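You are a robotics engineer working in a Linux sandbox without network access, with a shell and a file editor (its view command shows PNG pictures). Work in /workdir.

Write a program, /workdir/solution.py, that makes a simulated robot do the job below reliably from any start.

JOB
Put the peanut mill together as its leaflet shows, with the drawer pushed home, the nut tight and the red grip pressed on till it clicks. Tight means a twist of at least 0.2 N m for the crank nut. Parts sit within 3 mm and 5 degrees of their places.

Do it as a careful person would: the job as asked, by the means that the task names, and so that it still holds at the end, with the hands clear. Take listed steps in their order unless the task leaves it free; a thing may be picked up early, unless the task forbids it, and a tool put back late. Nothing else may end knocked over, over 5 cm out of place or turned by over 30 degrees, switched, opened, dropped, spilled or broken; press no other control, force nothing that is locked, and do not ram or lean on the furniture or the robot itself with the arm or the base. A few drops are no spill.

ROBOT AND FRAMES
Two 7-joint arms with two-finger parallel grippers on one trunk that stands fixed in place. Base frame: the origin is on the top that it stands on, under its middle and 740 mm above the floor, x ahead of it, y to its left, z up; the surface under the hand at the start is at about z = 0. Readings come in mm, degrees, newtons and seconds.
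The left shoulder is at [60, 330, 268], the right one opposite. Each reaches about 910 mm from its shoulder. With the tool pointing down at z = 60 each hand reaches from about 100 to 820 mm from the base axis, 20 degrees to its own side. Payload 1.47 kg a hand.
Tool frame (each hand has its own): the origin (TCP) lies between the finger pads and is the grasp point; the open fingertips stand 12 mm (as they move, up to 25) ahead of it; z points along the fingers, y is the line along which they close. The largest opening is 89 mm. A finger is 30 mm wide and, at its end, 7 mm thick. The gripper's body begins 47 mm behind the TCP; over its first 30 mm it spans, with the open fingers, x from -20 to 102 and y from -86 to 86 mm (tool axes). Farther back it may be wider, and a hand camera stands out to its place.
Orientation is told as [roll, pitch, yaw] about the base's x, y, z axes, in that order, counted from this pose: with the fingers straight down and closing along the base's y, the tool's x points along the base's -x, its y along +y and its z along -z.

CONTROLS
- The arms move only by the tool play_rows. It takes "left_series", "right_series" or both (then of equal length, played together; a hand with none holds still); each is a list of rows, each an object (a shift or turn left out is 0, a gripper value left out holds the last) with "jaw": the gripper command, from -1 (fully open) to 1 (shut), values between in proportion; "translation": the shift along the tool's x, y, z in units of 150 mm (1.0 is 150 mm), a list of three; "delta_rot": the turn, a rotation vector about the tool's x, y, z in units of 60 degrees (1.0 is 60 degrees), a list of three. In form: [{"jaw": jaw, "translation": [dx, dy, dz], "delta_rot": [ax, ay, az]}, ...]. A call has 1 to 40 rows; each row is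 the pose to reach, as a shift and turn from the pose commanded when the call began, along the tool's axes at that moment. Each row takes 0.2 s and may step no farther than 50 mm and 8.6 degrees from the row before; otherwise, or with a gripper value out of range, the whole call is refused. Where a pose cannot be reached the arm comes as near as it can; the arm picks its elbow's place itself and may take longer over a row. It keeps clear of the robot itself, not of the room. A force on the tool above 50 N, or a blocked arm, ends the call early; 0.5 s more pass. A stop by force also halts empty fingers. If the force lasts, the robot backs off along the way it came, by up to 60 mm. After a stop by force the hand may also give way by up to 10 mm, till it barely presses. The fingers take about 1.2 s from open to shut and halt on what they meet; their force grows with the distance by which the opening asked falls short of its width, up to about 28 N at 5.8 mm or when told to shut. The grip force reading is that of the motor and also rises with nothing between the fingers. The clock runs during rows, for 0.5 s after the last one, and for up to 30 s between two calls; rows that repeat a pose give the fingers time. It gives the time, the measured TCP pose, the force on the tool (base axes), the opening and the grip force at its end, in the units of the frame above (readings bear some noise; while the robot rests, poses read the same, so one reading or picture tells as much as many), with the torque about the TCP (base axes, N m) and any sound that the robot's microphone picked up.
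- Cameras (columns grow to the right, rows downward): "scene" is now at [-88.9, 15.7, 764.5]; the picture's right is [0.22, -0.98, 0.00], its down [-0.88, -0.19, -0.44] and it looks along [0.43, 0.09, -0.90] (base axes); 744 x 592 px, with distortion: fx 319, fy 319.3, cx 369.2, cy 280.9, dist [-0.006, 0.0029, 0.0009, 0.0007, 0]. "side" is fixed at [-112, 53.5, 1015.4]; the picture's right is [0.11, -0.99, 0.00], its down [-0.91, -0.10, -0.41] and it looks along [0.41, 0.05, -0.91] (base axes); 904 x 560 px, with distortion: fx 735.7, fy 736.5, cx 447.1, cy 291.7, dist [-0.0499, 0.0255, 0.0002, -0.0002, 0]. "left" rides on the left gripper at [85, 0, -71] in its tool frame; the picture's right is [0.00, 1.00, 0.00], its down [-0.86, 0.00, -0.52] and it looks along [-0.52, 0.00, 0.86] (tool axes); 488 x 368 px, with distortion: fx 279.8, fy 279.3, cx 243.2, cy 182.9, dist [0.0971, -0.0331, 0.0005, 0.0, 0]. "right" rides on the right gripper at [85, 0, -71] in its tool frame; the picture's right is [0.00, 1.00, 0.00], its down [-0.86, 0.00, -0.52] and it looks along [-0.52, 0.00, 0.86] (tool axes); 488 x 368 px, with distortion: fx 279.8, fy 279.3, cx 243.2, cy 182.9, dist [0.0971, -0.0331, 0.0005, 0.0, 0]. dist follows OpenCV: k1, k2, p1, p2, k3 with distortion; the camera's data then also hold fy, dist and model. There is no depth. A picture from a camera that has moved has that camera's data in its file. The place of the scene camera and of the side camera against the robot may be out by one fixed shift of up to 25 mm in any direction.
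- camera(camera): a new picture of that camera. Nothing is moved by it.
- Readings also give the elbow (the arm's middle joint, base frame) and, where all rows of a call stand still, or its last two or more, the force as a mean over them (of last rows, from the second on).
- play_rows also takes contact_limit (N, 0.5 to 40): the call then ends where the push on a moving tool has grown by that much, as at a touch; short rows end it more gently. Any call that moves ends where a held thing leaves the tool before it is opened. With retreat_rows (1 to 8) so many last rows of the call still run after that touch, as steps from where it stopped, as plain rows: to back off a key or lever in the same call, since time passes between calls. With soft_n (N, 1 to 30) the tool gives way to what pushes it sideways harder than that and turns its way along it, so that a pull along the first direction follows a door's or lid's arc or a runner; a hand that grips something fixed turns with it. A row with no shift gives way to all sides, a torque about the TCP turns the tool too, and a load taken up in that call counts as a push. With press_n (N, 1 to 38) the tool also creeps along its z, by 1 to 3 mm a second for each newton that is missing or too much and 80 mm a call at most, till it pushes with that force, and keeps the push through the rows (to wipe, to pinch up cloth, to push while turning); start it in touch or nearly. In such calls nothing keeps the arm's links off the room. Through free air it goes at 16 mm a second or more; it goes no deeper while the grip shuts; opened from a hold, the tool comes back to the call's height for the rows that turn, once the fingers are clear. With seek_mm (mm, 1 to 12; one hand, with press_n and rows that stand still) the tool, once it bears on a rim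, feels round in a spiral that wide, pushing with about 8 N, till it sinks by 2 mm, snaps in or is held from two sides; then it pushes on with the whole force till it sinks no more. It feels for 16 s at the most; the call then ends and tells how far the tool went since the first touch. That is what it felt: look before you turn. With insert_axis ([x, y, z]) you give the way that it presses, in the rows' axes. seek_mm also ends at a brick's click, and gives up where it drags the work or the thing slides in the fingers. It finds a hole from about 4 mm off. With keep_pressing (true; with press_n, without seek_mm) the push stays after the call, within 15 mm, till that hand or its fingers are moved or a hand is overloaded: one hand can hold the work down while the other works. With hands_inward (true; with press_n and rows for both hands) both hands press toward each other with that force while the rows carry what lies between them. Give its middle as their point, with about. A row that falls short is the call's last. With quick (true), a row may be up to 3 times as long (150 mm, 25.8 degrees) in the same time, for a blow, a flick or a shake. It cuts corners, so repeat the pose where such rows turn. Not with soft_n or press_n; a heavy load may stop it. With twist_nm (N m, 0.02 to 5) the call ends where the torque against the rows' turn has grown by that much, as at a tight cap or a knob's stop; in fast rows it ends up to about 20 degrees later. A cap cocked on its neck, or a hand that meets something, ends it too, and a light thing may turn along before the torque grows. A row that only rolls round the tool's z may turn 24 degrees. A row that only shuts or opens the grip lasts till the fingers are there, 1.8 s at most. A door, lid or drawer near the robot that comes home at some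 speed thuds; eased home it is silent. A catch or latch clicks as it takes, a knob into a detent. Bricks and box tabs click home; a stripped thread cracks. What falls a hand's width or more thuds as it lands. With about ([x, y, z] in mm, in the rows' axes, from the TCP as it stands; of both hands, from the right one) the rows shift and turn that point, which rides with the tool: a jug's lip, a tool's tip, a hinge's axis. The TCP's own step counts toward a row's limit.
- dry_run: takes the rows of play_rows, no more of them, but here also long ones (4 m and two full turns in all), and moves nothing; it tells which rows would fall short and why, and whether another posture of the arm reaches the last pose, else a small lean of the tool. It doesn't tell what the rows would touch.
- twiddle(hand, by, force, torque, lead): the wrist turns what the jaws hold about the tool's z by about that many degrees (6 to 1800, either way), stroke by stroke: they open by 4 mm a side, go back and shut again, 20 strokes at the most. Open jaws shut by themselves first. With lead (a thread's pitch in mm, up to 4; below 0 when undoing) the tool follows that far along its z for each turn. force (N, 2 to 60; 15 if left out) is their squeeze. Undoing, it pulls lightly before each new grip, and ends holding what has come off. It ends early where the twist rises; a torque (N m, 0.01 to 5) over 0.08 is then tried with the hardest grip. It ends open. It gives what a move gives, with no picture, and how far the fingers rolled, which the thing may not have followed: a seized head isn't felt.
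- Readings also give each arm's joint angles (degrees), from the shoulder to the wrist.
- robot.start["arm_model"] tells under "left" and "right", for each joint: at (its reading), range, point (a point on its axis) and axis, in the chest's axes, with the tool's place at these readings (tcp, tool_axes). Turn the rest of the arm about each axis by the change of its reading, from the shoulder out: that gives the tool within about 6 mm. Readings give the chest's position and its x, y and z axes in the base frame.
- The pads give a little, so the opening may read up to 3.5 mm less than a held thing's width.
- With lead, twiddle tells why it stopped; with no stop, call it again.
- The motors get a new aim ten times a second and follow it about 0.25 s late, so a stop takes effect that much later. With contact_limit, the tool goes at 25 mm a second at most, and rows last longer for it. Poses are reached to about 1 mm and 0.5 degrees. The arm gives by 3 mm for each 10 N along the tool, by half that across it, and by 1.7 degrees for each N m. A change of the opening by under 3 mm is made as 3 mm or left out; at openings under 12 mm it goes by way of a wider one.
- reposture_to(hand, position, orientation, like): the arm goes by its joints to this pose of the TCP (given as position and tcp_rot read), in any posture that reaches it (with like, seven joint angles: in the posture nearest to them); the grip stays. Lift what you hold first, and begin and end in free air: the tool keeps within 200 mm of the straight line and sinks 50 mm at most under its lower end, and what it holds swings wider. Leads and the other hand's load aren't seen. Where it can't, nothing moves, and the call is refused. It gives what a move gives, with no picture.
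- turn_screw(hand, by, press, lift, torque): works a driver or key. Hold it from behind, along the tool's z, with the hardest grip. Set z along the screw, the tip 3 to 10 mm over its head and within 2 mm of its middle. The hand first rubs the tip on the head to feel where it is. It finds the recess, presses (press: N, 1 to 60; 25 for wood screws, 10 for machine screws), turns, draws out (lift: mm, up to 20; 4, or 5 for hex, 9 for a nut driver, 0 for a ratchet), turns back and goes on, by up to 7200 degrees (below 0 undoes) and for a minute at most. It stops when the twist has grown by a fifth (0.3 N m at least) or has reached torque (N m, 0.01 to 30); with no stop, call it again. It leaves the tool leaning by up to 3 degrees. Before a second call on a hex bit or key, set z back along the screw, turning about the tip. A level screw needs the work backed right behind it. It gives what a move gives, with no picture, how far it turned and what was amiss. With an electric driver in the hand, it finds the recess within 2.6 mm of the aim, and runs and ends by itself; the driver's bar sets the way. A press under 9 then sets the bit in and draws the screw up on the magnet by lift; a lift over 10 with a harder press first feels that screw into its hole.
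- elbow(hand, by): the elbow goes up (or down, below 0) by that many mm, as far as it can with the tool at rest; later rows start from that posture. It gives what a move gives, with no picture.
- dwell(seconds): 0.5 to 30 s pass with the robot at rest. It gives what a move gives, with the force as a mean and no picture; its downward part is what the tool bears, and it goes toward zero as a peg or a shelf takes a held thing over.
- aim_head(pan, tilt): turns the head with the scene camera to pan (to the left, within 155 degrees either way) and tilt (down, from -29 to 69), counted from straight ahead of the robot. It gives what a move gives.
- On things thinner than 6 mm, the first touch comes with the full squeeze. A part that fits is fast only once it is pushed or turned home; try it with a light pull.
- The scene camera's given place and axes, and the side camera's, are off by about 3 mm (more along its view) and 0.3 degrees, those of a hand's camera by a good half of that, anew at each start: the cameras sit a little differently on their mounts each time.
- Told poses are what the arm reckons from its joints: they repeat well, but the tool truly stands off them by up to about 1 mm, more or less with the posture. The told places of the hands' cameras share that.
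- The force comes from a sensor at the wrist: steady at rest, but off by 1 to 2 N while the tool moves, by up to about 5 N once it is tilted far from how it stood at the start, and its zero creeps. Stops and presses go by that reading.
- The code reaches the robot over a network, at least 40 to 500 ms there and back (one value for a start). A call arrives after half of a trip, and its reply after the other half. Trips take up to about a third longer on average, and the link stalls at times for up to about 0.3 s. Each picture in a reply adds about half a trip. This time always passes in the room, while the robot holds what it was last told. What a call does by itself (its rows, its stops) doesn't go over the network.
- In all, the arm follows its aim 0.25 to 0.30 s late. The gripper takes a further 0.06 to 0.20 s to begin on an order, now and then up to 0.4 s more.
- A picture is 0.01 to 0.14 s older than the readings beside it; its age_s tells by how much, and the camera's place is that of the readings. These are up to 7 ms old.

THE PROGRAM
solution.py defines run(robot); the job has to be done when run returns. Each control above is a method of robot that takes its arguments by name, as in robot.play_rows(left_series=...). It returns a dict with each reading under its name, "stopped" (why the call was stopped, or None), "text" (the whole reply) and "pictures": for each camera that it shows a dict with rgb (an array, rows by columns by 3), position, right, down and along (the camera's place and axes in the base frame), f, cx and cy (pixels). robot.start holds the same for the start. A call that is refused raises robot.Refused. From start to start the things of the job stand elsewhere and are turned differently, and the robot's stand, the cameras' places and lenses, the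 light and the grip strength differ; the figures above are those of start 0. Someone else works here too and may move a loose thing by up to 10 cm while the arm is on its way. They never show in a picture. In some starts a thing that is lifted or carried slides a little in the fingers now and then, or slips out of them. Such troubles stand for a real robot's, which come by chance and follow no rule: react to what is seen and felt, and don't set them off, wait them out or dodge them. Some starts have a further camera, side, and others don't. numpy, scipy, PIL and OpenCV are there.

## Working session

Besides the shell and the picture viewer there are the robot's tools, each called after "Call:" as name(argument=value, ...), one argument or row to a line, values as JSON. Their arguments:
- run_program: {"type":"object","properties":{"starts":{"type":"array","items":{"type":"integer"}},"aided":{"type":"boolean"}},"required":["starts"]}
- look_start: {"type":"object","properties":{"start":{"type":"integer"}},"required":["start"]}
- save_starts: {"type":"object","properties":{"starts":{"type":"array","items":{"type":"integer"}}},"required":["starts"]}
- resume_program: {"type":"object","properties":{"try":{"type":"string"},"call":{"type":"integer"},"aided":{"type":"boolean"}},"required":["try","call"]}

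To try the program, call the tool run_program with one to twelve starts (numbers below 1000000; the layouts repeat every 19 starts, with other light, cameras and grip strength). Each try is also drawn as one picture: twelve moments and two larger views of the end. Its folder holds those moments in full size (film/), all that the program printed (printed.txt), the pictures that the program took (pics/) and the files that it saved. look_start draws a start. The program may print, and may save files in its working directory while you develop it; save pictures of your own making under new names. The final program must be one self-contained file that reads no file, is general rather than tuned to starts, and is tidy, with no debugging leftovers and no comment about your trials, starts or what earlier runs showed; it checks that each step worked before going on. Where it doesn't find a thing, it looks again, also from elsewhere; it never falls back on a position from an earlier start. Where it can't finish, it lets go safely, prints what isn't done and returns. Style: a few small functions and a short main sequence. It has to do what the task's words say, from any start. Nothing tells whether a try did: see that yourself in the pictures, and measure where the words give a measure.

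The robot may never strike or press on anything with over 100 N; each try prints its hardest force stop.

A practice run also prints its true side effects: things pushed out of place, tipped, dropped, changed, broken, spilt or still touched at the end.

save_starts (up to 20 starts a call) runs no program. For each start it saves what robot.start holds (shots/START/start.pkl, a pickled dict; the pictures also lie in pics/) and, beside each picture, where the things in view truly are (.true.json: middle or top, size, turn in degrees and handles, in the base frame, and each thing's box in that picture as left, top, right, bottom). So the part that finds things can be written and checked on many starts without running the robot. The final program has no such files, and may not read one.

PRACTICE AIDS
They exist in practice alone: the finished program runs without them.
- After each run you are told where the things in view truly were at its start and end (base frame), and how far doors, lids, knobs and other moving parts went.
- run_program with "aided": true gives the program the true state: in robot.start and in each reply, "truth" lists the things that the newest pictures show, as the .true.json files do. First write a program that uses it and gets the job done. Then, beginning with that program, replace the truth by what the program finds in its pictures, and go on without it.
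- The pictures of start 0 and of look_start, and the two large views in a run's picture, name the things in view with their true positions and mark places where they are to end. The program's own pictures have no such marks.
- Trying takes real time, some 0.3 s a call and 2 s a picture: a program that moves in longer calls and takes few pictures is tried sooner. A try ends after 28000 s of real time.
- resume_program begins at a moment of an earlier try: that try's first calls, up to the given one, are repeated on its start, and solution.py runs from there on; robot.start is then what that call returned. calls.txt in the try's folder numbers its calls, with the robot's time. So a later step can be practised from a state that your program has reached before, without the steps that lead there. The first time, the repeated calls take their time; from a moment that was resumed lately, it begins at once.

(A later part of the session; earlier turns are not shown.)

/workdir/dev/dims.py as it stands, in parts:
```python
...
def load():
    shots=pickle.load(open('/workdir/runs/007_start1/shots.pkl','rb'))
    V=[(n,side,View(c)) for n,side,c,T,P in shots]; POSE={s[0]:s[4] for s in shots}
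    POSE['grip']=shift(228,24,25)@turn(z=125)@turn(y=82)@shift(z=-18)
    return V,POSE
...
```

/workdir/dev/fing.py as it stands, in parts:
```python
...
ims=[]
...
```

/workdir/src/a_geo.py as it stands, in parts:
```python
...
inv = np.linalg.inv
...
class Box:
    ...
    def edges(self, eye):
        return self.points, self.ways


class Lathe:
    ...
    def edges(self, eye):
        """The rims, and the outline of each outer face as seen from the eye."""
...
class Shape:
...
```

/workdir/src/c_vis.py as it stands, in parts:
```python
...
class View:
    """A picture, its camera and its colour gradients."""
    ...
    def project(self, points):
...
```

```bash
cd /workdir && cat src/c_vis.py src/d_arm.py dev/cell0.py dev/x_survey.py dev/build.sh
```

```text
# ---------------------------------------------------------------- seeing

class View:
    """A picture, its camera and its colour gradients."""

    def __init__(self, picture):
        self.rgb = picture["rgb"]
        self.told = shift(*picture["position"])
        self.told[:3, :3] = Rotation.from_matrix(np.array([picture[k] for k in ("right", "down", "along")]).T).as_matrix()
        self.T = self.told
        self.f = np.array([picture["f"], picture.get("fy", picture["f"])])
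        self.centre, self.dist = np.array([picture["cx"], picture["cy"]]), picture.get("dist", np.zeros(5))
        self.size = np.array(self.rgb.shape[1::-1])
        image = self.rgb.astype(np.float32)
        sharp, level = cv2.GaussianBlur(image, (0, 0), 0.7), cv2.GaussianBlur(image, (0, 0), 5) + 25
        self.slopes = [cv2.Scharr(sharp, -1, *d, scale=1 / 32) / level for d in ((1, 0), (0, 1))]
        self.shade = np.full(image.shape[:2], 1e4, np.float32)

    def project(self, points):
        local = (points - self.T[:3, 3]) @ self.T[:3, :3]
        x, y = (local[..., k] / np.maximum(local[..., 2], 1) for k in (0, 1))
        k1, k2, p1, p2, k3 = self.dist
        r2 = np.minimum(x * x + y * y, 2.2)
        g = 1 + r2 * (k1 + r2 * (k2 + r2 * k3))
        return np.stack([x * g + 2 * p1 * x * y + p2 * (r2 + 2 * x * x),
                         y * g + 2 * p2 * x * y + p1 * (r2 + 2 * y * y)], -1) * self.f + self.centre

    def depth(self, points):
        return (points - self.T[:3, 3]) @ self.T[:3, 2]

    def block(self, balls):
        """Notes where balls (x, y, z, radius) are in the way."""
        balls = balls[self.depth(balls[:, :3]) > balls[:, 3] + 10]
        balls = balls[np.argsort(-self.depth(balls[:, :3]))]
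        for pixel, depth, radius in zip(self.project(balls[:, :3]), self.depth(balls[:, :3]), balls[:, 3]):
            cv2.circle(self.shade, [int(c) for c in pixel.round()], int(self.f[0] * radius / depth * 1.15 + 2), depth, -1)

    def shows(self, points):
        pixels, depth = self.project(points), self.depth(points)
        u, v = np.moveaxis(np.clip(pixels, 0, self.size - 1).astype(int), -1, 0)
        return ((pixels > 3) & (pixels < self.size - 4)).all(-1) & (depth > 20) & (depth < self.shade[v, u])

    def outline(self, points, ways):
        """Pixels of edge points, their normals in the picture and the edge's length there per mm."""
        pixels = self.project(points)
        along = self.project(points + ways) - pixels
        return pixels, unit(along)[:, ::-1] * (1, -1), norm(along)

    def crossings(self, pixels, normals, reach):
        """The edges met along each normal: their distances and weights."""
        t = np.arange(-reach, reach + 0.1, 0.5)
        at = (pixels[:, None] + normals[:, None] * t[:, None]).astype(np.float32)
        gx, gy = (cv2.remap(g, at, None, cv2.INTER_CUBIC) for g in self.slopes)
        nx, ny = normals.T[..., None, None]
        across, along = norm(gx * nx + gy * ny), norm(gy * nx - gx * ny)[:, 1:-1]
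        a, b, c = across[:, :-2], across[:, 1:-1], across[:, 2:]
        peak = (b > a) & (b >= c)
        weight = peak * b * b / (b * b + 0.05 ** 2) * np.exp(-(2 * along / (b + 1e-6)) ** 2)
        return t[1:-1] + peak * 0.25 * (a - c) / np.minimum(a - 2 * b + c, -1e-9), weight

    def edge_maps(self, spread, known):
        """For 8 directions, how clearly an edge passes near each pixel; and which pixels are still unexplained."""
        gx, gy = self.slopes
        a, b = (gx * gx - gy * gy).sum(-1), 2 * (gx * gy).sum(-1)
        energy, angle = np.hypot(a, b), np.degrees(np.arctan2(b, a)) / 2
        disc = cv2.getStructuringElement(cv2.MORPH_ELLIPSE, (2 * spread + 1,) * 2)
        strength = energy / (energy + 0.035 ** 2)
        maps = np.array([cv2.dilate(strength * np.exp(-(wrap(angle - 22.5 * k, 180) / 22) ** 2), disc) for k in range(8)])
        usable = (self.shade > 5e3).astype(np.uint8)
        for shape, T in known:
            if (self.depth(apply(T, shape.hull)) > 20).all():
                cv2.fillConvexPoly(usable, cv2.convexHull(self.project(apply(T, shape.points)).astype(np.int32)), 0)
        usable[[0, -1]] = usable[:, [0, -1]] = 0
        usable = cv2.erode(usable, disc)
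        return ((maps - 0.6 * maps.mean(0)) * usable).astype(np.float32), usable


def fit(shape, T, views, doubt=(3, 3, 3, 5, 5, 5), blur=3.0, axes=EYE, others=()):
    """Fits a shape's edges to the views, from the pose T on.

    doubt tells how far off T may be along and about the axes, blur how far off its edges may look (mm).
    Returns the pose, the share of its edges that were found, and how many edge points were in view.
    """
    frame = shift(*apply(T, shape.middle)) @ turn(*turn_of(axes))
    start, stiffness, x = T, 1 / np.array(doubt, float) ** 2, np.zeros(6)
    for k, sigma in enumerate(np.geomspace(blur, 0.3, 8)):
        if k in (0, 4):
            sights = [(v, *visible_edges(shape, T, v, others)) for v in views]
            sights = [s for s in sights if len(s[1]) > 3]
        H, g, found, count = np.diag(stiffness), -stiffness * x, 0, 0
        for view, points, ways in sights:
            points = apply(T, points)
            pixels, normals, length = view.outline(points, ways @ T[:3, :3].T)
            scale = view.f[0] / view.depth(points).mean()
            wide = max(0.7, sigma * scale)
            t, weight = view.crossings(pixels, normals, int(2.5 * wide) + 2)
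            weight *= np.exp(-0.5 * (t / wide) ** 2)
            miss, weight = (weight * t).sum(1) / (weight.sum(1) + 1e-9), weight.sum(1)
            weight, size = weight / (weight + 0.3), np.minimum(length, 2)
            pull = np.stack([((view.project(points + a) - pixels) * normals).sum(1) for a in frame[:3, :3].T], 1)
            J = np.c_[pull, np.radians(np.cross(apply(inv(frame), points) - x[:3], pull))]
            H, g = H + J.T @ (J * (weight * size)[:, None]) / 4, g + J.T @ (weight * size * miss) / 4
            found, count = found + (weight * size).sum(), count + size.sum()
        x += np.linalg.solve(H, g)
        T = frame @ shift(*x[:3]) @ turn(*x[3:]) @ inv(frame) @ start
    return T, found / (count + 1e-9), count


def visible_edges(shape, T, view, others):
    if not view.shows(apply(T, shape.hull)).any():
        return (), ()
    eye = view.T[:3, 3]
    points, ways = shape.edges(apply(inv(T), eye))
    seen = view.shows(apply(T, points))
    for other, at in others:
        if norm(apply(at, other.middle) - apply(T, shape.middle)) < other.radius + shape.radius + 60:
            seen[seen] = ~other.hides(apply(inv(at) @ T, points[seen]), apply(inv(at), eye), 0)
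    return points[seen], ways[seen]


def sweep(shape, rest, yaws, tiles, grid, views, maps):
    """Scores the shape, resting as given, at each yaw and at each grid point of each tile."""
    scores = np.zeros((len(tiles), len(yaws), len(grid)))
    for i, tile in enumerate(tiles):
        poses = [flat(*tile, yaw) @ rest for yaw in yaws]
        total, count, full = np.zeros((3, len(yaws), len(grid)))
        for view, (strength, usable) in zip(views, maps):
            if (np.abs(view.project(apply(poses[0], shape.hull)) - view.size / 2) > view.size / 2).any(1).all():
                continue
            drawn = [(T, *shape.sketch(apply(inv(T), view.T[:3, 3]))) for T in poses]
            points, ways = np.vstack([apply(T, p) for T, p, _ in drawn]), np.vstack([w @ T[:3, :3].T for T, _, w in drawn])
            pixels, normals, _ = view.outline(points, ways)
            slide = np.stack([view.project(points + a) - pixels for a in EYE[:2, :3]], 2).astype(np.float32)
            at = pixels.astype(np.float32)[..., None] + slide @ grid.T + 0.5
            u, v = (np.clip(at[:, k], 0, view.size[k] - 1).astype(np.int32) for k in (0, 1))
            cell = v * view.size[0] + u
            kind = np.round(heading(normals.T) / 22.5).astype(np.int32) % 8 * usable.size
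            starts = np.cumsum([0] + [len(p) for _, p, _ in drawn[:-1]])
            total += np.add.reduceat(strength.take(cell + kind[:, None]), starts)
            count += np.add.reduceat(usable.take(cell), starts, dtype=np.int32)
            full = np.maximum(full, len(points) / len(yaws))
        scores[i] = total / (count + 0.7 * full + 1)
    return scores


# ---------------------------------------------------------------- arms

CAMERA = np.array([85.0, 0.0, -71.0])
CAMERA_LOOKS = np.array([-0.516, 0.0, 0.857])
WIDEST = 88.8
PALM = np.array([(0, y, -73, 27) for y in (-27, 0, 27)] + [(0, y, -108, 35) for y in (-20, 20)]
                + [(x, y, -56, 10) for x in (-15, 15) for y in (-42, -20, 0, 20, 42)]
                + [(0, 0, -145, 44), (-42, 0, -96, 22), (89, 0, -79, 21), (60, 0, -100, 11)], float)
# Balls round the arm's links: link, place from the shoulder with all joints at zero, radius.
LINKS = np.array([(0, 0, 0, z, 62) for z in (-230, -160, -90)] + [(1, 0, y, 0, 55) for y in (-35, 35)]
                 + [(1, 0, 0, z, 62) for z in (70, 140)] + [(2, 15, 0, 220, 60)]
                 + [(3, 52, y, 293, 52) for y in (-35, 35)] + [(3, -15, 0, z, 55) for z in (340, 400, 460)]
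                 + [(4, -25, 0, z, 58) for z in (520, 580)] + [(4, -25, y, 635, 45) for y in (-35, 35)]
                 + [(5, -100, 0, z, 42) for z in (635, 685)], float)
POST = np.array([(0, 0, 40, 62), (5, 0, 110, 62)] + [(-50 - z / 9, 0, z, 48) for z in range(150, 850, 60)], float)


def fingertip(width):
    """How far the fingertips stand ahead of the TCP at this opening."""
    return np.sqrt(55 ** 2 - (width / 2 - 8.9) ** 2) - 30


def hand_balls(width):
    """Balls (x, y, z, radius) that fill the gripper, in the tool's frame."""
    finger = np.array([(x, 3.5, -z, 3.5) for x in (-11.8, -6, 0, 6, 11.8) for z in (3.3, 10, 17, 24, 31, 38)]
                      + [(x, 7.5, -z, 7) for x in (-3, 3) for z in (15, 25, 35)]
                      + [(-6, 14, -47, 10), (6, 14, -47, 10), (0, 26, -59, 10), (0, 34, -70, 10), (0, 33, -84, 10)])
    finger += 0, width / 2, fingertip(width), 0
    return np.vstack([finger, finger * (1, -1, 1, 1), PALM])


def ball_gap(a, b):
    return (norm(a[:, :, None, :3] - b[..., None, :, :3]) - a[:, :, None, 3] - b[..., None, :, 3]).min((1, 2))


class Arm:
    def __init__(self, cell, side):
        self.cell, self.side, self.held = cell, side, None
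        start = cell.robot.start
        model = start["arm_model"][side]
        self.read(start)
        self.zero, self.range = np.array(model["at"]), np.array(model["range"])
        self.point, self.axis = np.array(model["point"]) + start["chest position"], unit(np.array(model["axis"]))
        self.tool, self.cross = self.T, np.array([np.cross(EYE[:3, :3], a) for a in self.axis])
        self.link = LINKS[:, 0].astype(int)
        upright = inv(self.frames(np.zeros(7))[0, self.link])
        self.link_balls = (upright @ np.c_[LINKS[:, 1:4] + self.point[0], np.ones(len(LINKS))][..., None])
        self.lens = EYE

    def read(self, reply):
        self.T = shift(*reply[self.side + "_position"])
        self.T[:3, :3] = Rotation.from_euler("xyz", reply[self.side + "_tcp_rot"], degrees=True).as_matrix()
        self.T = self.T @ DOWN
        self.q, self.force = (np.array(reply[self.side + k], float) for k in ("_joint angles", "_wrist_force"))
        self.width = reply[self.side + "_gripper_width"]

    # Kinematics, for many postures at once.

    def frames(self, q):
        a = np.radians(np.atleast_2d(q) - self.zero)[..., None, None]
        G = np.tile(EYE, a.shape[:2] + (1, 1))
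        G[..., :3, :3] += np.sin(a) * self.cross + (1 - np.cos(a)) * (self.cross @ self.cross)
        G[..., :3, 3] = self.point - (G[..., :3, :3] @ self.point[..., None])[..., 0]
        for j in range(1, 7):
            G[:, j] = G[:, j - 1] @ G[:, j]
        return G

    def tool_at(self, q):
        return self.frames(q)[:, 6] @ self.tool

    def solve(self, goals, q, rounds=14):
        """Postures near q for the tool poses, and which of them reach their pose."""
        q, stiff = np.array(q, float), np.array([1, 1, 0.3, 1, 1, 1, 1])
        for _ in range(rounds):
            G = self.frames(q)
            T = G[:, 6] @ self.tool
            axis = (G[..., :3, :3] @ self.axis[..., None])[..., 0]
            point = (G[..., :3, :3] @ self.point[..., None])[..., 0] + G[..., :3, 3]
            J = np.concatenate([np.cross(axis, T[:, None, :3, 3] - point), 250 * axis], 2) * stiff[:, None]
            spin = turn_of(goals[:, :3, :3] @ T[:, :3, :3].transpose(0, 2, 1))
            miss = np.c_[goals[:, :3, 3] - T[:, :3, 3], 250 * np.radians(spin)]
            step = np.degrees(J @ np.linalg.solve(J.transpose(0, 2, 1) @ J + 60 * np.eye(6), miss[..., None]))[..., 0]
            q += stiff * step / np.maximum(1, np.abs(step).max(1, keepdims=True) / 30)
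            q[:, :6] = np.clip(q[:, :6], self.range[:6, 0] + 3, self.range[:6, 1] - 3)
        return q, norm(miss) < 1

    def postures(self, goals, swivel=0):
        """Postures for the tool poses with the elbow up, or swung aside."""
        out = goals[:, :2, 3] - 220 * goals[:, :2, 2] - self.point[0, :2]
        q = np.tile([0.0, 0, swivel, 125, 0, 55, 0], (len(goals), 1))
        q[:, 0] = heading(out.T) * np.sign(self.axis[0, 2]) - swivel
        q[:, 6] = np.sign(self.axis[6] @ self.tool[:3, 2]) * turn_of(inv(self.tool_at(q)) @ goals)[:, 2]
        q, reached = self.solve(goals, q, 24)
        q[:, 6] = wrap(q[:, 6])
        return q, reached & (np.abs(q[:, 6]) < 170)

    def balls(self, q, width):
        G, hand = self.frames(q), hand_balls(width)
        links = (G[:, self.link] @ self.link_balls)[..., 0]
        links[..., 3] = LINKS[:, 4]
        tool = G[:, 6] @ self.tool
        fingers = np.c_[hand[:, :3], np.ones(len(hand))] @ tool.transpose(0, 2, 1)
        fingers[..., 3] = hand[:, 3]
        return links, fingers, tool

    def body_gap(self, q, other=True):
        """The clearance between this arm and the rest of the robot."""
        links, hand, _ = self.balls(q, 50)
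        hand = hand[:, np.r_[0, 4, 39, 41, 45, 80, -len(PALM):0]]
        moving = np.concatenate([links[:, 7:], hand], 1)
        gap = np.minimum(ball_gap(moving, POST), ball_gap(moving[:, 6:], links[:, :7]) + 12)
        mate = self.cell.mate(self)
        theirs = np.concatenate(mate.balls(mate.q, mate.width)[:2], 1)[0]
        theirs = theirs[theirs[:, 3] > 8] if other else theirs[:5]
        return np.minimum(gap, ball_gap(np.concatenate([links[:, 5:7], moving], 1), theirs))

    def gap(self, q, width=None, skip=(), load=None):
        """The clearance of the arm, and of its load (name, pose in the tool's frame), from everything else."""
        links, hand, tool = self.balls(q, self.width if width is None else width)
        balls = [links[:, 5:], hand]
        if load:
            points = apply(load[1], SHAPES[load[0]].hull)
            balls.append(np.c_[points, np.ones(len(points))] @ tool.transpose(0, 2, 1))
            skip = (*skip, load[0])
        return np.minimum(self.cell.gap(np.concatenate(balls, 1), skip), self.body_gap(q))

    # Moves.

    def call(self, control, **arguments):
        reply = getattr(self.cell.robot, control)(**arguments)
        for arm in self.cell.arms:
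            arm.read(reply)
        return reply

    def rows(self, goal, step=30, turning=8):
        move = inv(self.T) @ goal
        way, spin = move[:3, 3], turn_of(move)
        n = int(min(40, np.ceil(max(norm(way) / step, norm(spin) / turning, 1))))
        return [{"translation": list(way * k / n / 150), "delta_rot": list(spin * k / n / 60)} for k in range(1, n + 1)]

    def play(self, rows, **options):
        return self.call("play_rows", **{self.side + "_series": rows}, **options)

    def line(self, goal, step=30, turning=8, **options):
        return self.play(self.rows(goal, step, turning), **options)

    def jaws(self, width):
        return self.play([{"jaw": float(np.clip(1 - 2 * width / WIDEST, -1, 1))}])

    def free(self, a, b, margin):
        """Whether the straight way between two postures keeps the margin, as far as its ends do."""
        share = np.linspace(0, 1, 3 + int(np.abs((b - a) * (1, 1, 1, 1, 0.6, 0.6, 0.25)).max() / 1.2))[:, None]
        q = a + (b - a) * share
        gap, place = self.gap(q, load=self.held), self.tool_at(q)[:, :3, 3]
        ends = [gap[k] - 2 + 0.08 * norm(place - place[k]) for k in (0, -1)]
        return (gap > np.minimum(margin, np.minimum(*ends))).all()

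    def route(self, goal, margin, attempt):
        """The shortest free chain of postures to the goal."""
        ends = np.array([self.q, goal])
        rng, tools = np.random.default_rng(attempt), self.tool_at(ends)
        seeds = ends[0] + (ends[1] - ends[0]) * np.repeat([0, 0.33, 0.67, 1], 4)[:, None]
        lifted = self.tool_at(seeds)
        lifted[:, 2, 3] = np.minimum(tools[:, 2, 3].min() + np.tile([40, 80, 130, 190], 4), 270)
        vias, reached = self.solve(lifted, seeds)
        spread = seeds[rng.integers(16, size=40 * attempt)] + rng.normal(0, 18, (40 * attempt, 7))
        vias = np.vstack([vias[reached], np.clip(spread, self.range[:, 0] + 5, self.range[:, 1] - 5)])
        nodes = np.vstack([ends, vias[self.gap(vias, load=self.held) > margin] if len(vias) else vias])
        cost, checked = 25 + norm((nodes[:, None] - nodes) * (1, 1, 1, 1, 0.7, 0.7, 0.4)), set()
        for _ in range(80):
            length, before = dijkstra(cost, indices=0, return_predecessors=True)
            if not np.isfinite(length[1]):
                break
            path = [1]
            while path[0]:
                path.insert(0, before[path[0]])
            for a, b in zip(path, path[1:]):
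                if (a, b) not in checked and not self.free(nodes[a], nodes[b], margin):
                    cost[a, b] = cost[b, a] = 0
                    break
                checked.add((a, b))
            else:
                return nodes[path]
        return None

    def reposture(self, q):
        T = self.tool_at(q)[0] @ DOWN
        angles = Rotation.from_matrix(T[:3, :3]).as_euler("xyz", degrees=True)
        reply = self.call("reposture_to", hand=self.side, position=list(T[:3, 3]), orientation=list(angles), like=list(q))
        if reply["stopped"]:
            raise Trouble("the arm met something on its way")

    def travel(self, goal, margin=22):
        """Goes to a posture round whatever is in the way; False if there is no way."""
        for attempt in range(3):
            path = self.route(goal, margin - 4 * attempt, attempt)
            try:
                for a, b in zip(path, path[1:]) if path is not None else ():
                    n = int(np.ceil(np.abs((b - a) / (60, 60, 90, 60, 90, 80, 360)).max() + 1e-6))
                    for k in range(1, n + 1):
                        self.reposture(a + (b - a) * k / n)
            except self.cell.robot.Refused:
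                continue
            if path is not None:
                return True
        return False

    def park(self):
        q = np.array([-25 if self.side == "left" else -45, -20, 0, 145, 0, 55, np.clip(self.q[6], -120, 120)])
        if np.abs(q - self.q)[:6].max() > 8 and not self.travel(q):
            raise Trouble("the %s arm can't get out of the way" % self.side)


def facing(target, distance, yaw, pitch, roll=0):
    """The tool pose from which the hand's camera has the target in the middle; at pitch 31 it looks straight down."""
    T = turn(z=yaw) @ turn(y=pitch) @ turn(x=roll) @ DOWN
    return shift(*(target - apply(T, CAMERA + CAMERA_LOOKS * distance))) @ T

class Cell:
    def __init__(self, robot):
        self.robot, self.poses = robot, {}
        self.board = flat(345, 0, 0)
        self.arms = [Arm(self, side) for side in ("left", "right")]
    def mate(self, arm): return self.arms[arm is self.arms[0]]
    def gap(self, balls, skip=()):
        P, r = balls[..., :3], balls[..., 3]
        x, y, z = np.moveaxis(P, -1, 0)
        bx, by, _ = np.moveaxis(apply(inv(self.board), P), -1, 0)
        outside = lambda *d: norm(np.maximum(np.stack(d, -1), 0)) + np.minimum(np.max(d, 0), 0)
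        gap = np.min([z, outside(np.abs(bx) - 170, np.abs(by) - 380, z - 12),
                      outside((174 + 0.5 * z - bx) * 0.89, np.abs(by) - 290, z - 270), 365 - bx, 760 - by,
                      outside(-bx, 590 - z), outside(520 - by, 590 - z), outside(x + 200, z - 370)], 0)
        for name, T in self.poses.items():
            shape = SHAPES[name]
            near = norm(P - apply(T, shape.middle)) - r < shape.radius + 30
            if name not in skip and near.any():
                gap[near] = np.minimum(gap[near], shape.gap(apply(inv(T), P[near])))
        return (gap - r).min(1)
import pickle,time
def run(robot):
    cell=Cell(robot); L,R=cell.arms; shots=[]; cell.board=flat(330,20,0)
    for a in cell.arms: a.line(shift(-20,0,235-a.T[2,3])@a.T)
    for arm,s in ((L,1),(R,-1)):
        for x,y,yaw in ((290,100,0),(290,330,20),(420,330,170),(420,100,180)):
            c=[facing(np.array([x+dx,s*y,12]),d,s*(yaw+dy),p) for d in (320,290) for dx in (0,30) for dy in(0,25) for p in (18,28)]
            q,ok=arm.postures(np.array(c)); g=arm.gap(q); ok&=g>15
            if not ok.any():
                cell.mate(arm).park(); q,ok=arm.postures(np.array(c)); ok&=arm.gap(q)>15
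            if not ok.any(): print('no view',x,y,g.round()); continue
            i=np.argmax(ok)
            if not arm.travel(q[i]):
                cell.mate(arm).park()
                if not arm.travel(q[i]): print('no way',x,y); continue
            r=robot.camera(camera=arm.side)
            shots.append((arm.side,r['pictures'][arm.side],arm.T,[(a.q,a.width) for a in cell.arms]))
            print(i,end=' ')
    pickle.dump((robot.start,shots),open('shots.pkl','wb'))
#!/bin/bash
# usage: build.sh extra files...
cd /workdir; cat src/*.py "$@" > solution.py
```

```bash
cd /workdir && cat dev/fing.py dev/dims.py dev/mont.py dev/geo.py; cat runs/008_start2/printed.txt | head -40; cat > dev/show.py <<'E'
import pickle,sys,numpy as np,cv2
def sheet(ims,cols):
    h,w=ims[0].shape[:2]; rows=(len(ims)+cols-1)//cols
    out=np.zeros((rows*h,cols*w,3),np.uint8)
    for i,m in enumerate(ims): out[i//cols*h:i//cols*h+h,i%cols*w:i%cols*w+w]=m
    return out
if __name__=="__main__":
    st,shots=pickle.load(open('runs/008_start%s/shots.pkl'%sys.argv[1],'rb'))
    cv2.imwrite('v/s.png',sheet([s[1]['rgb'][...,::-1] for s in shots],4))
E
python dev/show.py 2
```

```text
from dims import *
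def tool(s,side):
    T=shift(*s[side+'_position']); T[:3,:3]=Rotation.from_euler('xyz',s[side+'_tcp_rot'],degrees=True).as_matrix(); return T@DOWN
def fingers(a,b,tip,w,t): return Shape(Box((-b,a),(w,w+t),(tip-38,tip)),Box((-b,a),(-w-t,-w),(tip-38,tip)))
F=dict(a=15,b=15,tip=12,w=44.4,t=7)
V=[]
for i in range(19):
    s=pickle.load(open(f'/workdir/shots/{i}/start.pkl','rb'))
    for side in('left','right'):
        v=View(s['pictures'][side]); v.told=inv(tool(s,side))@v.told; v.T=v.told; V.append(v)
print(np.mean([v.told for v in V],0),np.std([v.told[:3,3] for v in V],0))
ims=[]
for v in V[:6]:
    P,D=fingers(**F).edges(v.T[:3,3]); uv=v.project(P); im=cv2.resize(v.rgb[200:,:,::-1],None,fx=2,fy=2,interpolation=cv2.INTER_CUBIC); im=(255*(im/255.)**0.5).astype(np.uint8)
    for p in (uv-(0,200))*2+.5: cv2.circle(im,(int(round(p[0]*8)),int(round(p[1]*8))),7,(0,255,0),-1,cv2.LINE_AA,3)
    ims.append(im)
sheet(ims,2)
import sys,pickle; sys.path.insert(0,'/workdir/dev')
exec(open('/workdir/src/a_geo.py').read()+open('/workdir/src/c_vis.py').read())
from scipy.spatial import cKDTree
np.set_printoptions(precision=2,suppress=True,linewidth=170)
def overlay(v,sh,T,size=380,color=(0,255,0),crop=None):
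    P,D=sh.edges(apply(inv(T),v.T[:3,3])); uv=v.project(apply(T,P)); c=(uv.min(0)+uv.max(0))/2
    half=max((uv.max(0)-uv.min(0)).max()/2+6,20); S=size/(2*half)
    M=np.array([[S,0,-(c[0]-half)*S],[0,S,-(c[1]-half)*S]])
    im=cv2.warpAffine(v.rgb[:,:,::-1],M,(size,size),flags=cv2.INTER_CUBIC); im=(255*(im/255.)**0.7).astype(np.uint8)
    for p in uv@M[:,:2].T+M[:,2]: cv2.circle(im,(int(round(p[0]*8)),int(round(p[1]*8))),7,color,-1,cv2.LINE_AA,3)
    return im
def sheet(ims,cols,name='/workdir/v/m.png'):
    ims=list(ims)
    while len(ims)%cols: ims.append(ims[0]*0)
    cv2.imwrite(name,np.vstack([np.hstack(ims[k:k+cols]) for k in range(0,len(ims),cols)]))
def body(h,hy,w,base,lid,top,co,ci,ct,hole,seat,bo,bi,bz,B):
    return Shape(Box((-B,B),(-B,B),(0,base)),Box((-h,-w),(-hy,hy),(base,lid)),Box((w,h),(-hy,hy),(base,lid)),Box((-w,w),(hy-6,hy),(base,lid)),
      Box((-h,h),(-hy,hy),(lid,top)),tube(ci,co,top,ct),tube(0,hole,top-1,seat),tube(bi,bo,top-1,bz))
def drawer(w,t,f,b,h,W,F,H,r0,r1,k,K,kz):
    return Shape(Box((-w,-w+t),(f,b),(0,h)),Box((w-t,w),(f,b),(0,h)),Box((-w,w),(b-t,b),(0,h)),Box((-w,w),(f,f+t),(0,h)),
      Box((-W,W),(F,f),(0,H)),Lathe((0,-F),(r0,-F),(r0,k),(r1,k),(r1,K),(0,K),at=shift(z=kz)@turn(90)))
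def ring(ro,ri,h): return Shape(tube(ri,ro,0,h))
def guide(ro,ri,h,h0,ho,hi,hh,s): return Shape(tube(ri,ro,0,h),tube(hi,ho,h0,hh),*[Box((-s,s),(ho,ri),(h0,h),turn(z=a)) for a in (0,120,240)])
def hopper(ri,r0,z0,R,Ri,z1,H,zi): return Shape(Lathe((ri,0),(r0,0),(r0,z0),(R,z1),(R,H),(Ri,H),(Ri,zi),(ri,z0)))
def spindle(p,z0,c0,z1,c1,z2,s,z3,x,z4,t,H): return Shape(Lathe((0,0),(p,0),(p,z0),(c0,z0),(c0,z1),(c1,z2),(s,z2),(s,z3),(x,z3),(x,z4),(t,z4),(t,H),(0,H)))
def crank(ro,ri,hh,L,w,h,pr,px,H): return Shape(tube(ri,ro,0,hh),Box((ro-2,L),(-w,w),(0,h)),tube(0,pr,h,H,shift(px)))
def nut(ro,ri,h): return Shape(tube(ri,ro,0,h))
def grip(r0,z0,r1,z1,z2,r2,H): return Shape(Lathe((0,0),(r0,0),(r0,z0),(r1,z1),(r1,z2),(r2,H),(0,H)))
D=dict(body=dict(h=50,hy=50,w=29,base=10,lid=57,top=68,co=35.5,ci=26.8,ct=76,hole=17.5,seat=68,bo=8.7,bi=4.8,bz=68.1,B=70),
drawer=dict(w=27,t=4,f=-32,b=58,h=38,W=35,F=-39,H=43,r0=4,r1=10,k=49,K=58,kz=21),ring=dict(ro=26,ri=19.5,h=22),
guide=dict(ro=54.5,ri=43,h=10,h0=5,ho=11,hi=6.8,hh=20.5,s=3.5),hopper=dict(ri=26.8,r0=31,z0=14,R=50,Ri=47.5,z1=46,H=56,zi=46),
spindle=dict(p=4,z0=9,c0=16,z1=12,c1=8,z2=31,s=6,z3=89,x=4.6,z4=101,t=2.8,H=113),crank=dict(ro=10.5,ri=4.6,hh=12,L=79,w=7,h=8,pr=3.5,px=72,H=24),
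nut=dict(ro=14,ri=3.8,h=14),grip=dict(r0=11,z0=17,r1=14,z1=23,z2=30,r2=8,H=36))
def twist(x): return shift(*x[:3])@turn(*x[3:])
def load():
    shots=pickle.load(open('/workdir/runs/007_start1/shots.pkl','rb'))
    V=[(n,side,View(c)) for n,side,c,T,P in shots]; POSE={s[0]:s[4] for s in shots}
    POSE['grip']=shift(228,24,25)@turn(z=125)@turn(y=82)@shift(z=-18)
    return V,POSE
if __name__=='__main__':
    V,POSE=load(); LENS={'left':EYE,'right':EYE}; own={}
    names=list(D); idx={}; n=12
    for k in names: idx[k]=n; n+=6+len(D[k])
    nv=n; n+=3*len(V); E=np.zeros((len(V),3))
    for it,sig in enumerate([4,3,3,2,2,1.5,1.2,1,.8,.7,.7,.7,.6,.6]):
        H=np.zeros((n,n)); g=np.zeros(n); sc={}
        S={k:globals()[k](**D[k]) for k in names}
        dS={k:[globals()[k](**{**D[k],p:D[k][p]+.1}) for p in D[k]] if it>2 else [] for k in names}
        for iv,(k,side,v) in enumerate(V):
            v.T=shift(*E[iv])@v.told@LENS[side]; T=POSE[k]; eye=apply(inv(T),v.T[:3,3]); P,W=S[k].edges(eye)
            uv,N,ln=v.outline(apply(T,P),W@T[:3,:3].T); ok=v.frames(uv); P,W,uv,N=P[ok],W[ok],uv[ok],N[ok]
            t,w=v.crossings(uv,N,int(3*sig)+2); w=w*np.exp(-.5*(t/sig)**2); r=(w*t).sum(1)/(w.sum(1)+1e-9); w=w.sum(1); w=w/(w+.3)
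            sc.setdefault(k,[]).append(w.mean())
            J=np.zeros((len(P),n)); f=lambda X:((v.project(X)-uv)*N).sum(1)/.1
            for j in range(6):
                d=twist(np.eye(6)[j]*.1); J[:,idx[k]+j]=f(apply(T@d,P))
                J[:,6*(side=='right')+j]=f(apply(v.T@inv(d)@inv(v.T)@T,P))
                if j<3: J[:,nv+3*iv+j]=f(apply(inv(d)@T,P))
            for j,s in enumerate(dS[k]):
                fo=[(o,*o.edges(apply(o.back,eye))) for o in s.solids]
                Q=np.vstack([apply(o.at,p) for o,p,_ in fo]); U=np.vstack([u@o.at[:3,:3].T for o,_,u in fo])
                _,i=cKDTree(np.c_[Q,U*4]).query(np.c_[P,W*4]); d=Q[i]-P; d-=W*(d*W).sum(1)[:,None]; d[norm(d)>.25]=0
                J[:,idx[k]+6+j]=f(apply(T,P+d))
            H+=J.T@(J*w[:,None]); g+=J.T@(w*r)
        pr=np.full(n,1.0); pr[nv:]=300; g[nv:]-=300*E.ravel()
        for k in names:
            if k!='grip':
                i=idx[k]; pr[i+2:i+5]=1e4; pr[i+5]=1 if k in('body','drawer','guide','crank') else 1e4
        pr[idx['drawer']+6+3]=1e5
        x=np.linalg.solve(H+np.diag(pr),g)
        for j,s in enumerate(LENS): LENS[s]=LENS[s]@twist(x[6*j:6*j+6])
        E+=x[nv:].reshape(-1,3)
        for k in names:
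            POSE[k]=POSE[k]@twist(x[idx[k]:idx[k]+6])
            for j,p in enumerate(D[k]): D[k][p]+=x[idx[k]+6+j]
        print(it,{k:round(np.mean(s),2) for k,s in sc.items()})
    for s,T in LENS.items(): print(s,T[:3,3],turn_of(T))
    print('view err',E.std(0))
    for k in names: print(k,POSE[k][:3,3],{p:float(round(x,1)) for p,x in D[k].items()})
    pickle.dump((D,POSE,LENS,[v.T for _,_,v in V]),open('/workdir/dev/fit1.pkl','wb'))
    ims=[]
    for k in names:
        vs=[v for n_,_,v in V if n_==k]
        ims+=[overlay(vs[i],globals()[k](**D[k]),POSE[k]) for i in ((1,3,7,2) if k=='body' else (1,3))]
    sheet(ims,5)
import sys
from PIL import Image
out,cols,scale=sys.argv[1],int(sys.argv[2]),float(sys.argv[3])
ims=[Image.open(f).convert('RGB') for f in sys.argv[4:]]
ims=[i.resize((int(i.width*scale),int(i.height*scale)),Image.LANCZOS) for i in ims]
w=max(i.width for i in ims);h=max(i.height for i in ims)
W=Image.new('RGB',(w*cols,h*((len(ims)+cols-1)//cols)))
for k,i in enumerate(ims): W.paste(i,((k%cols)*w,(k//cols)*h))
W.save(out)
import numpy as np, cv2, pickle
def K(c): return np.array([[c['f'],0,c['cx']],[0,c['fy'],c['cy']],[0,0,1.]])
def axes(c): return np.array([c['right'],c['down'],c['along']],float).T
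def ray(c,u,v):
    n=cv2.undistortPoints(np.array([[[u,v]]],float),K(c),np.array(c['dist'],float))[0,0]
    return axes(c)@np.array([n[0],n[1],1])
def onz(c,u,v,z):
    d=ray(c,u,v); p=np.array(c['position']); return p+d*(z-p[2])/d[2]
def proj(c,P):
    Q=(np.asarray(P,float)-c['position'])@axes(c)
    return cv2.projectPoints(Q.reshape(-1,3),np.zeros(3),np.zeros(3),K(c),np.array(c['dist'],float))[0].reshape(-1,2)
def above(c,u,v,xy):
    d=ray(c,u,v); p=np.array(c['position']); t=((np.array(xy[:2])-p[:2])@d[:2])/(d[:2]@d[:2]); return p+t*d
def tri(*obs):
    A=np.zeros((3,3));b=np.zeros(3)
    for c,u,v in obs:
        d=ray(c,u,v); d/=np.linalg.norm(d); M=np.eye(3)-np.outer(d,d); A+=M; b+=M@c['position']
    return np.linalg.solve(A,b)
0 0 0 0 0 0 0 0 
```

View /workdir/v/s.png

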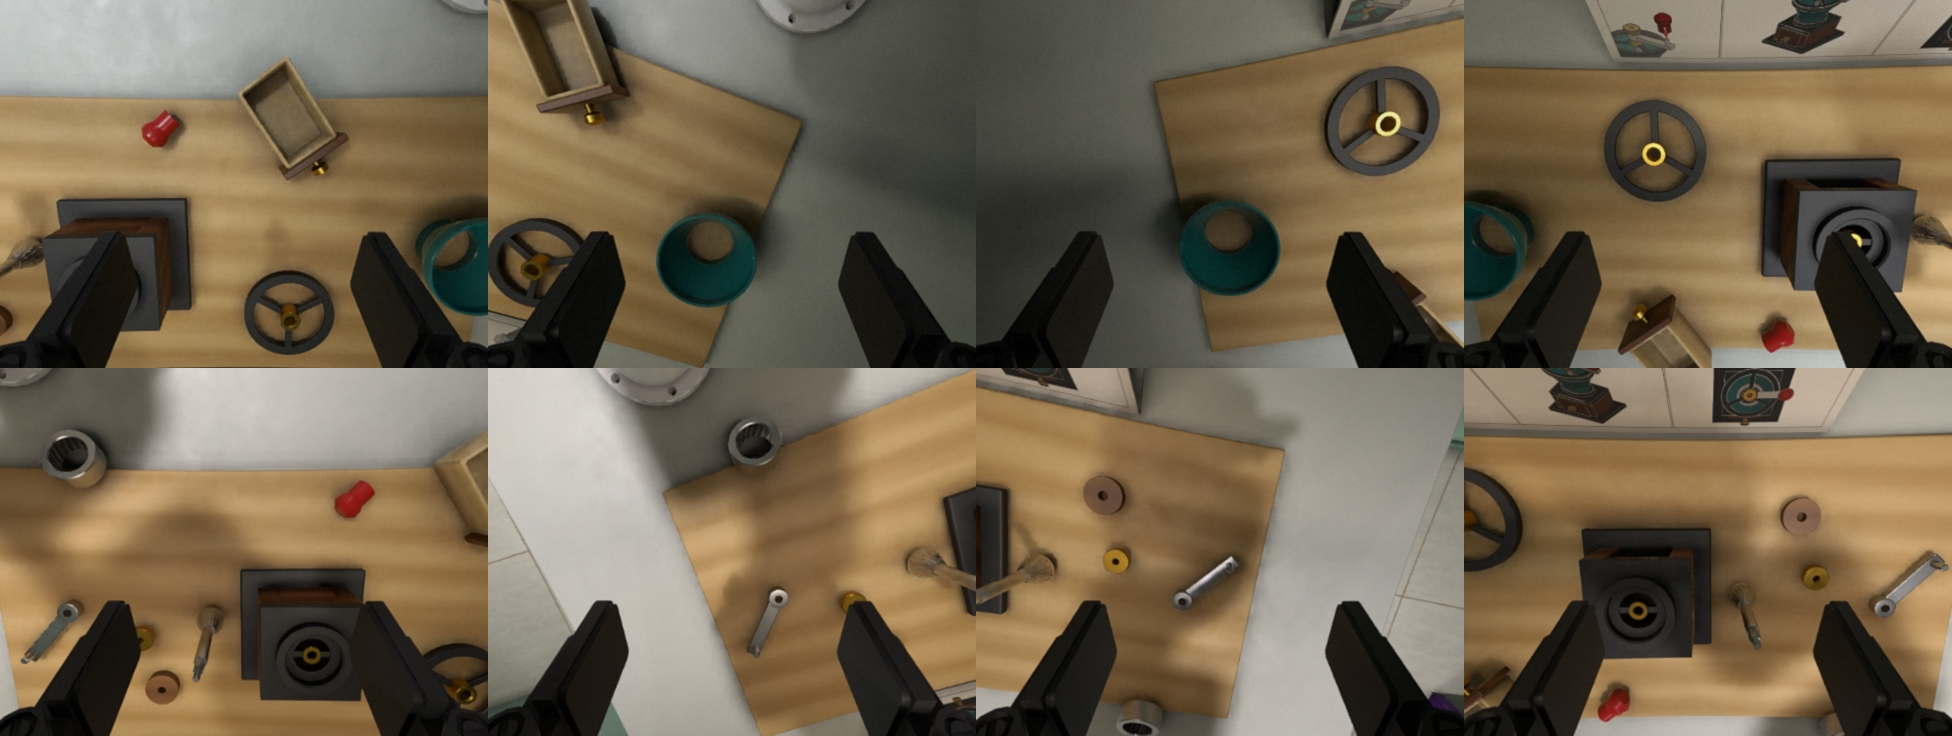

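View /workdir/start0/pics/000_scene.png

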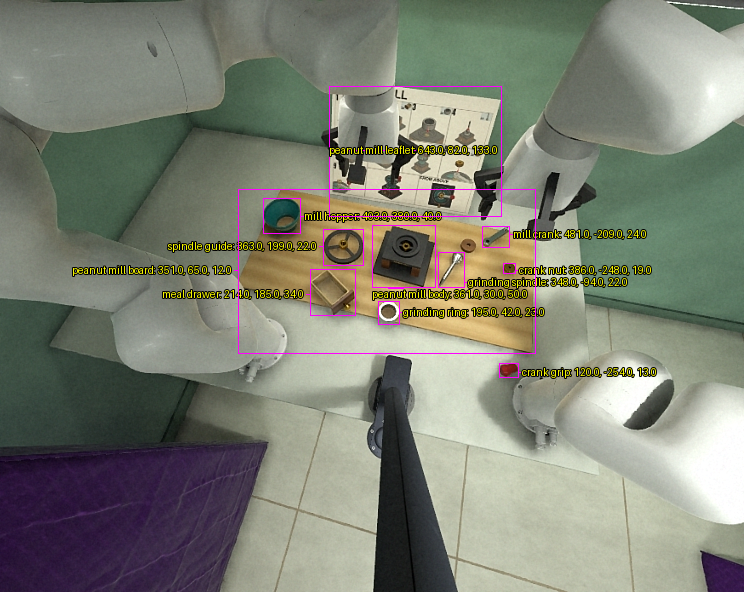

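```bash
cd /workdir/dev && cat > f2.py <<'E'
from dims import *
st,shots=pickle.load(open('/workdir/runs/008_start2/shots.pkl','rb'))
ims=[]
for k in (5,6):
    side,pic,T,_=shots[k]
    v=View(pic); v.T=inv(T)@v.told
    sh=Shape(Box((-15,15),(44.4,51.4),(-26,12)),Box((-15,15),(-51.4,-44.4),(-26,12)))
    P,D=sh.edges(v.T[:3,3]); uv=v.project(P)
    for x0 in (30,310):
        im=cv2.resize(v.rgb[220:368,x0:x0+150,::-1],None,fx=6,fy=6,interpolation=cv2.INTER_CUBIC); im=(255*(im/255.)**0.45).astype(np.uint8)
        for p in (uv-(x0,220))*6+2.5: cv2.circle(im,(int(round(p[0]*8)),int(round(p[1]*8))),12,(0,255,0),-1,cv2.LINE_AA,3)
        ims.append(im)
sheet(ims[:2],2)
E
python f2.py
```

```text
(no output)
```

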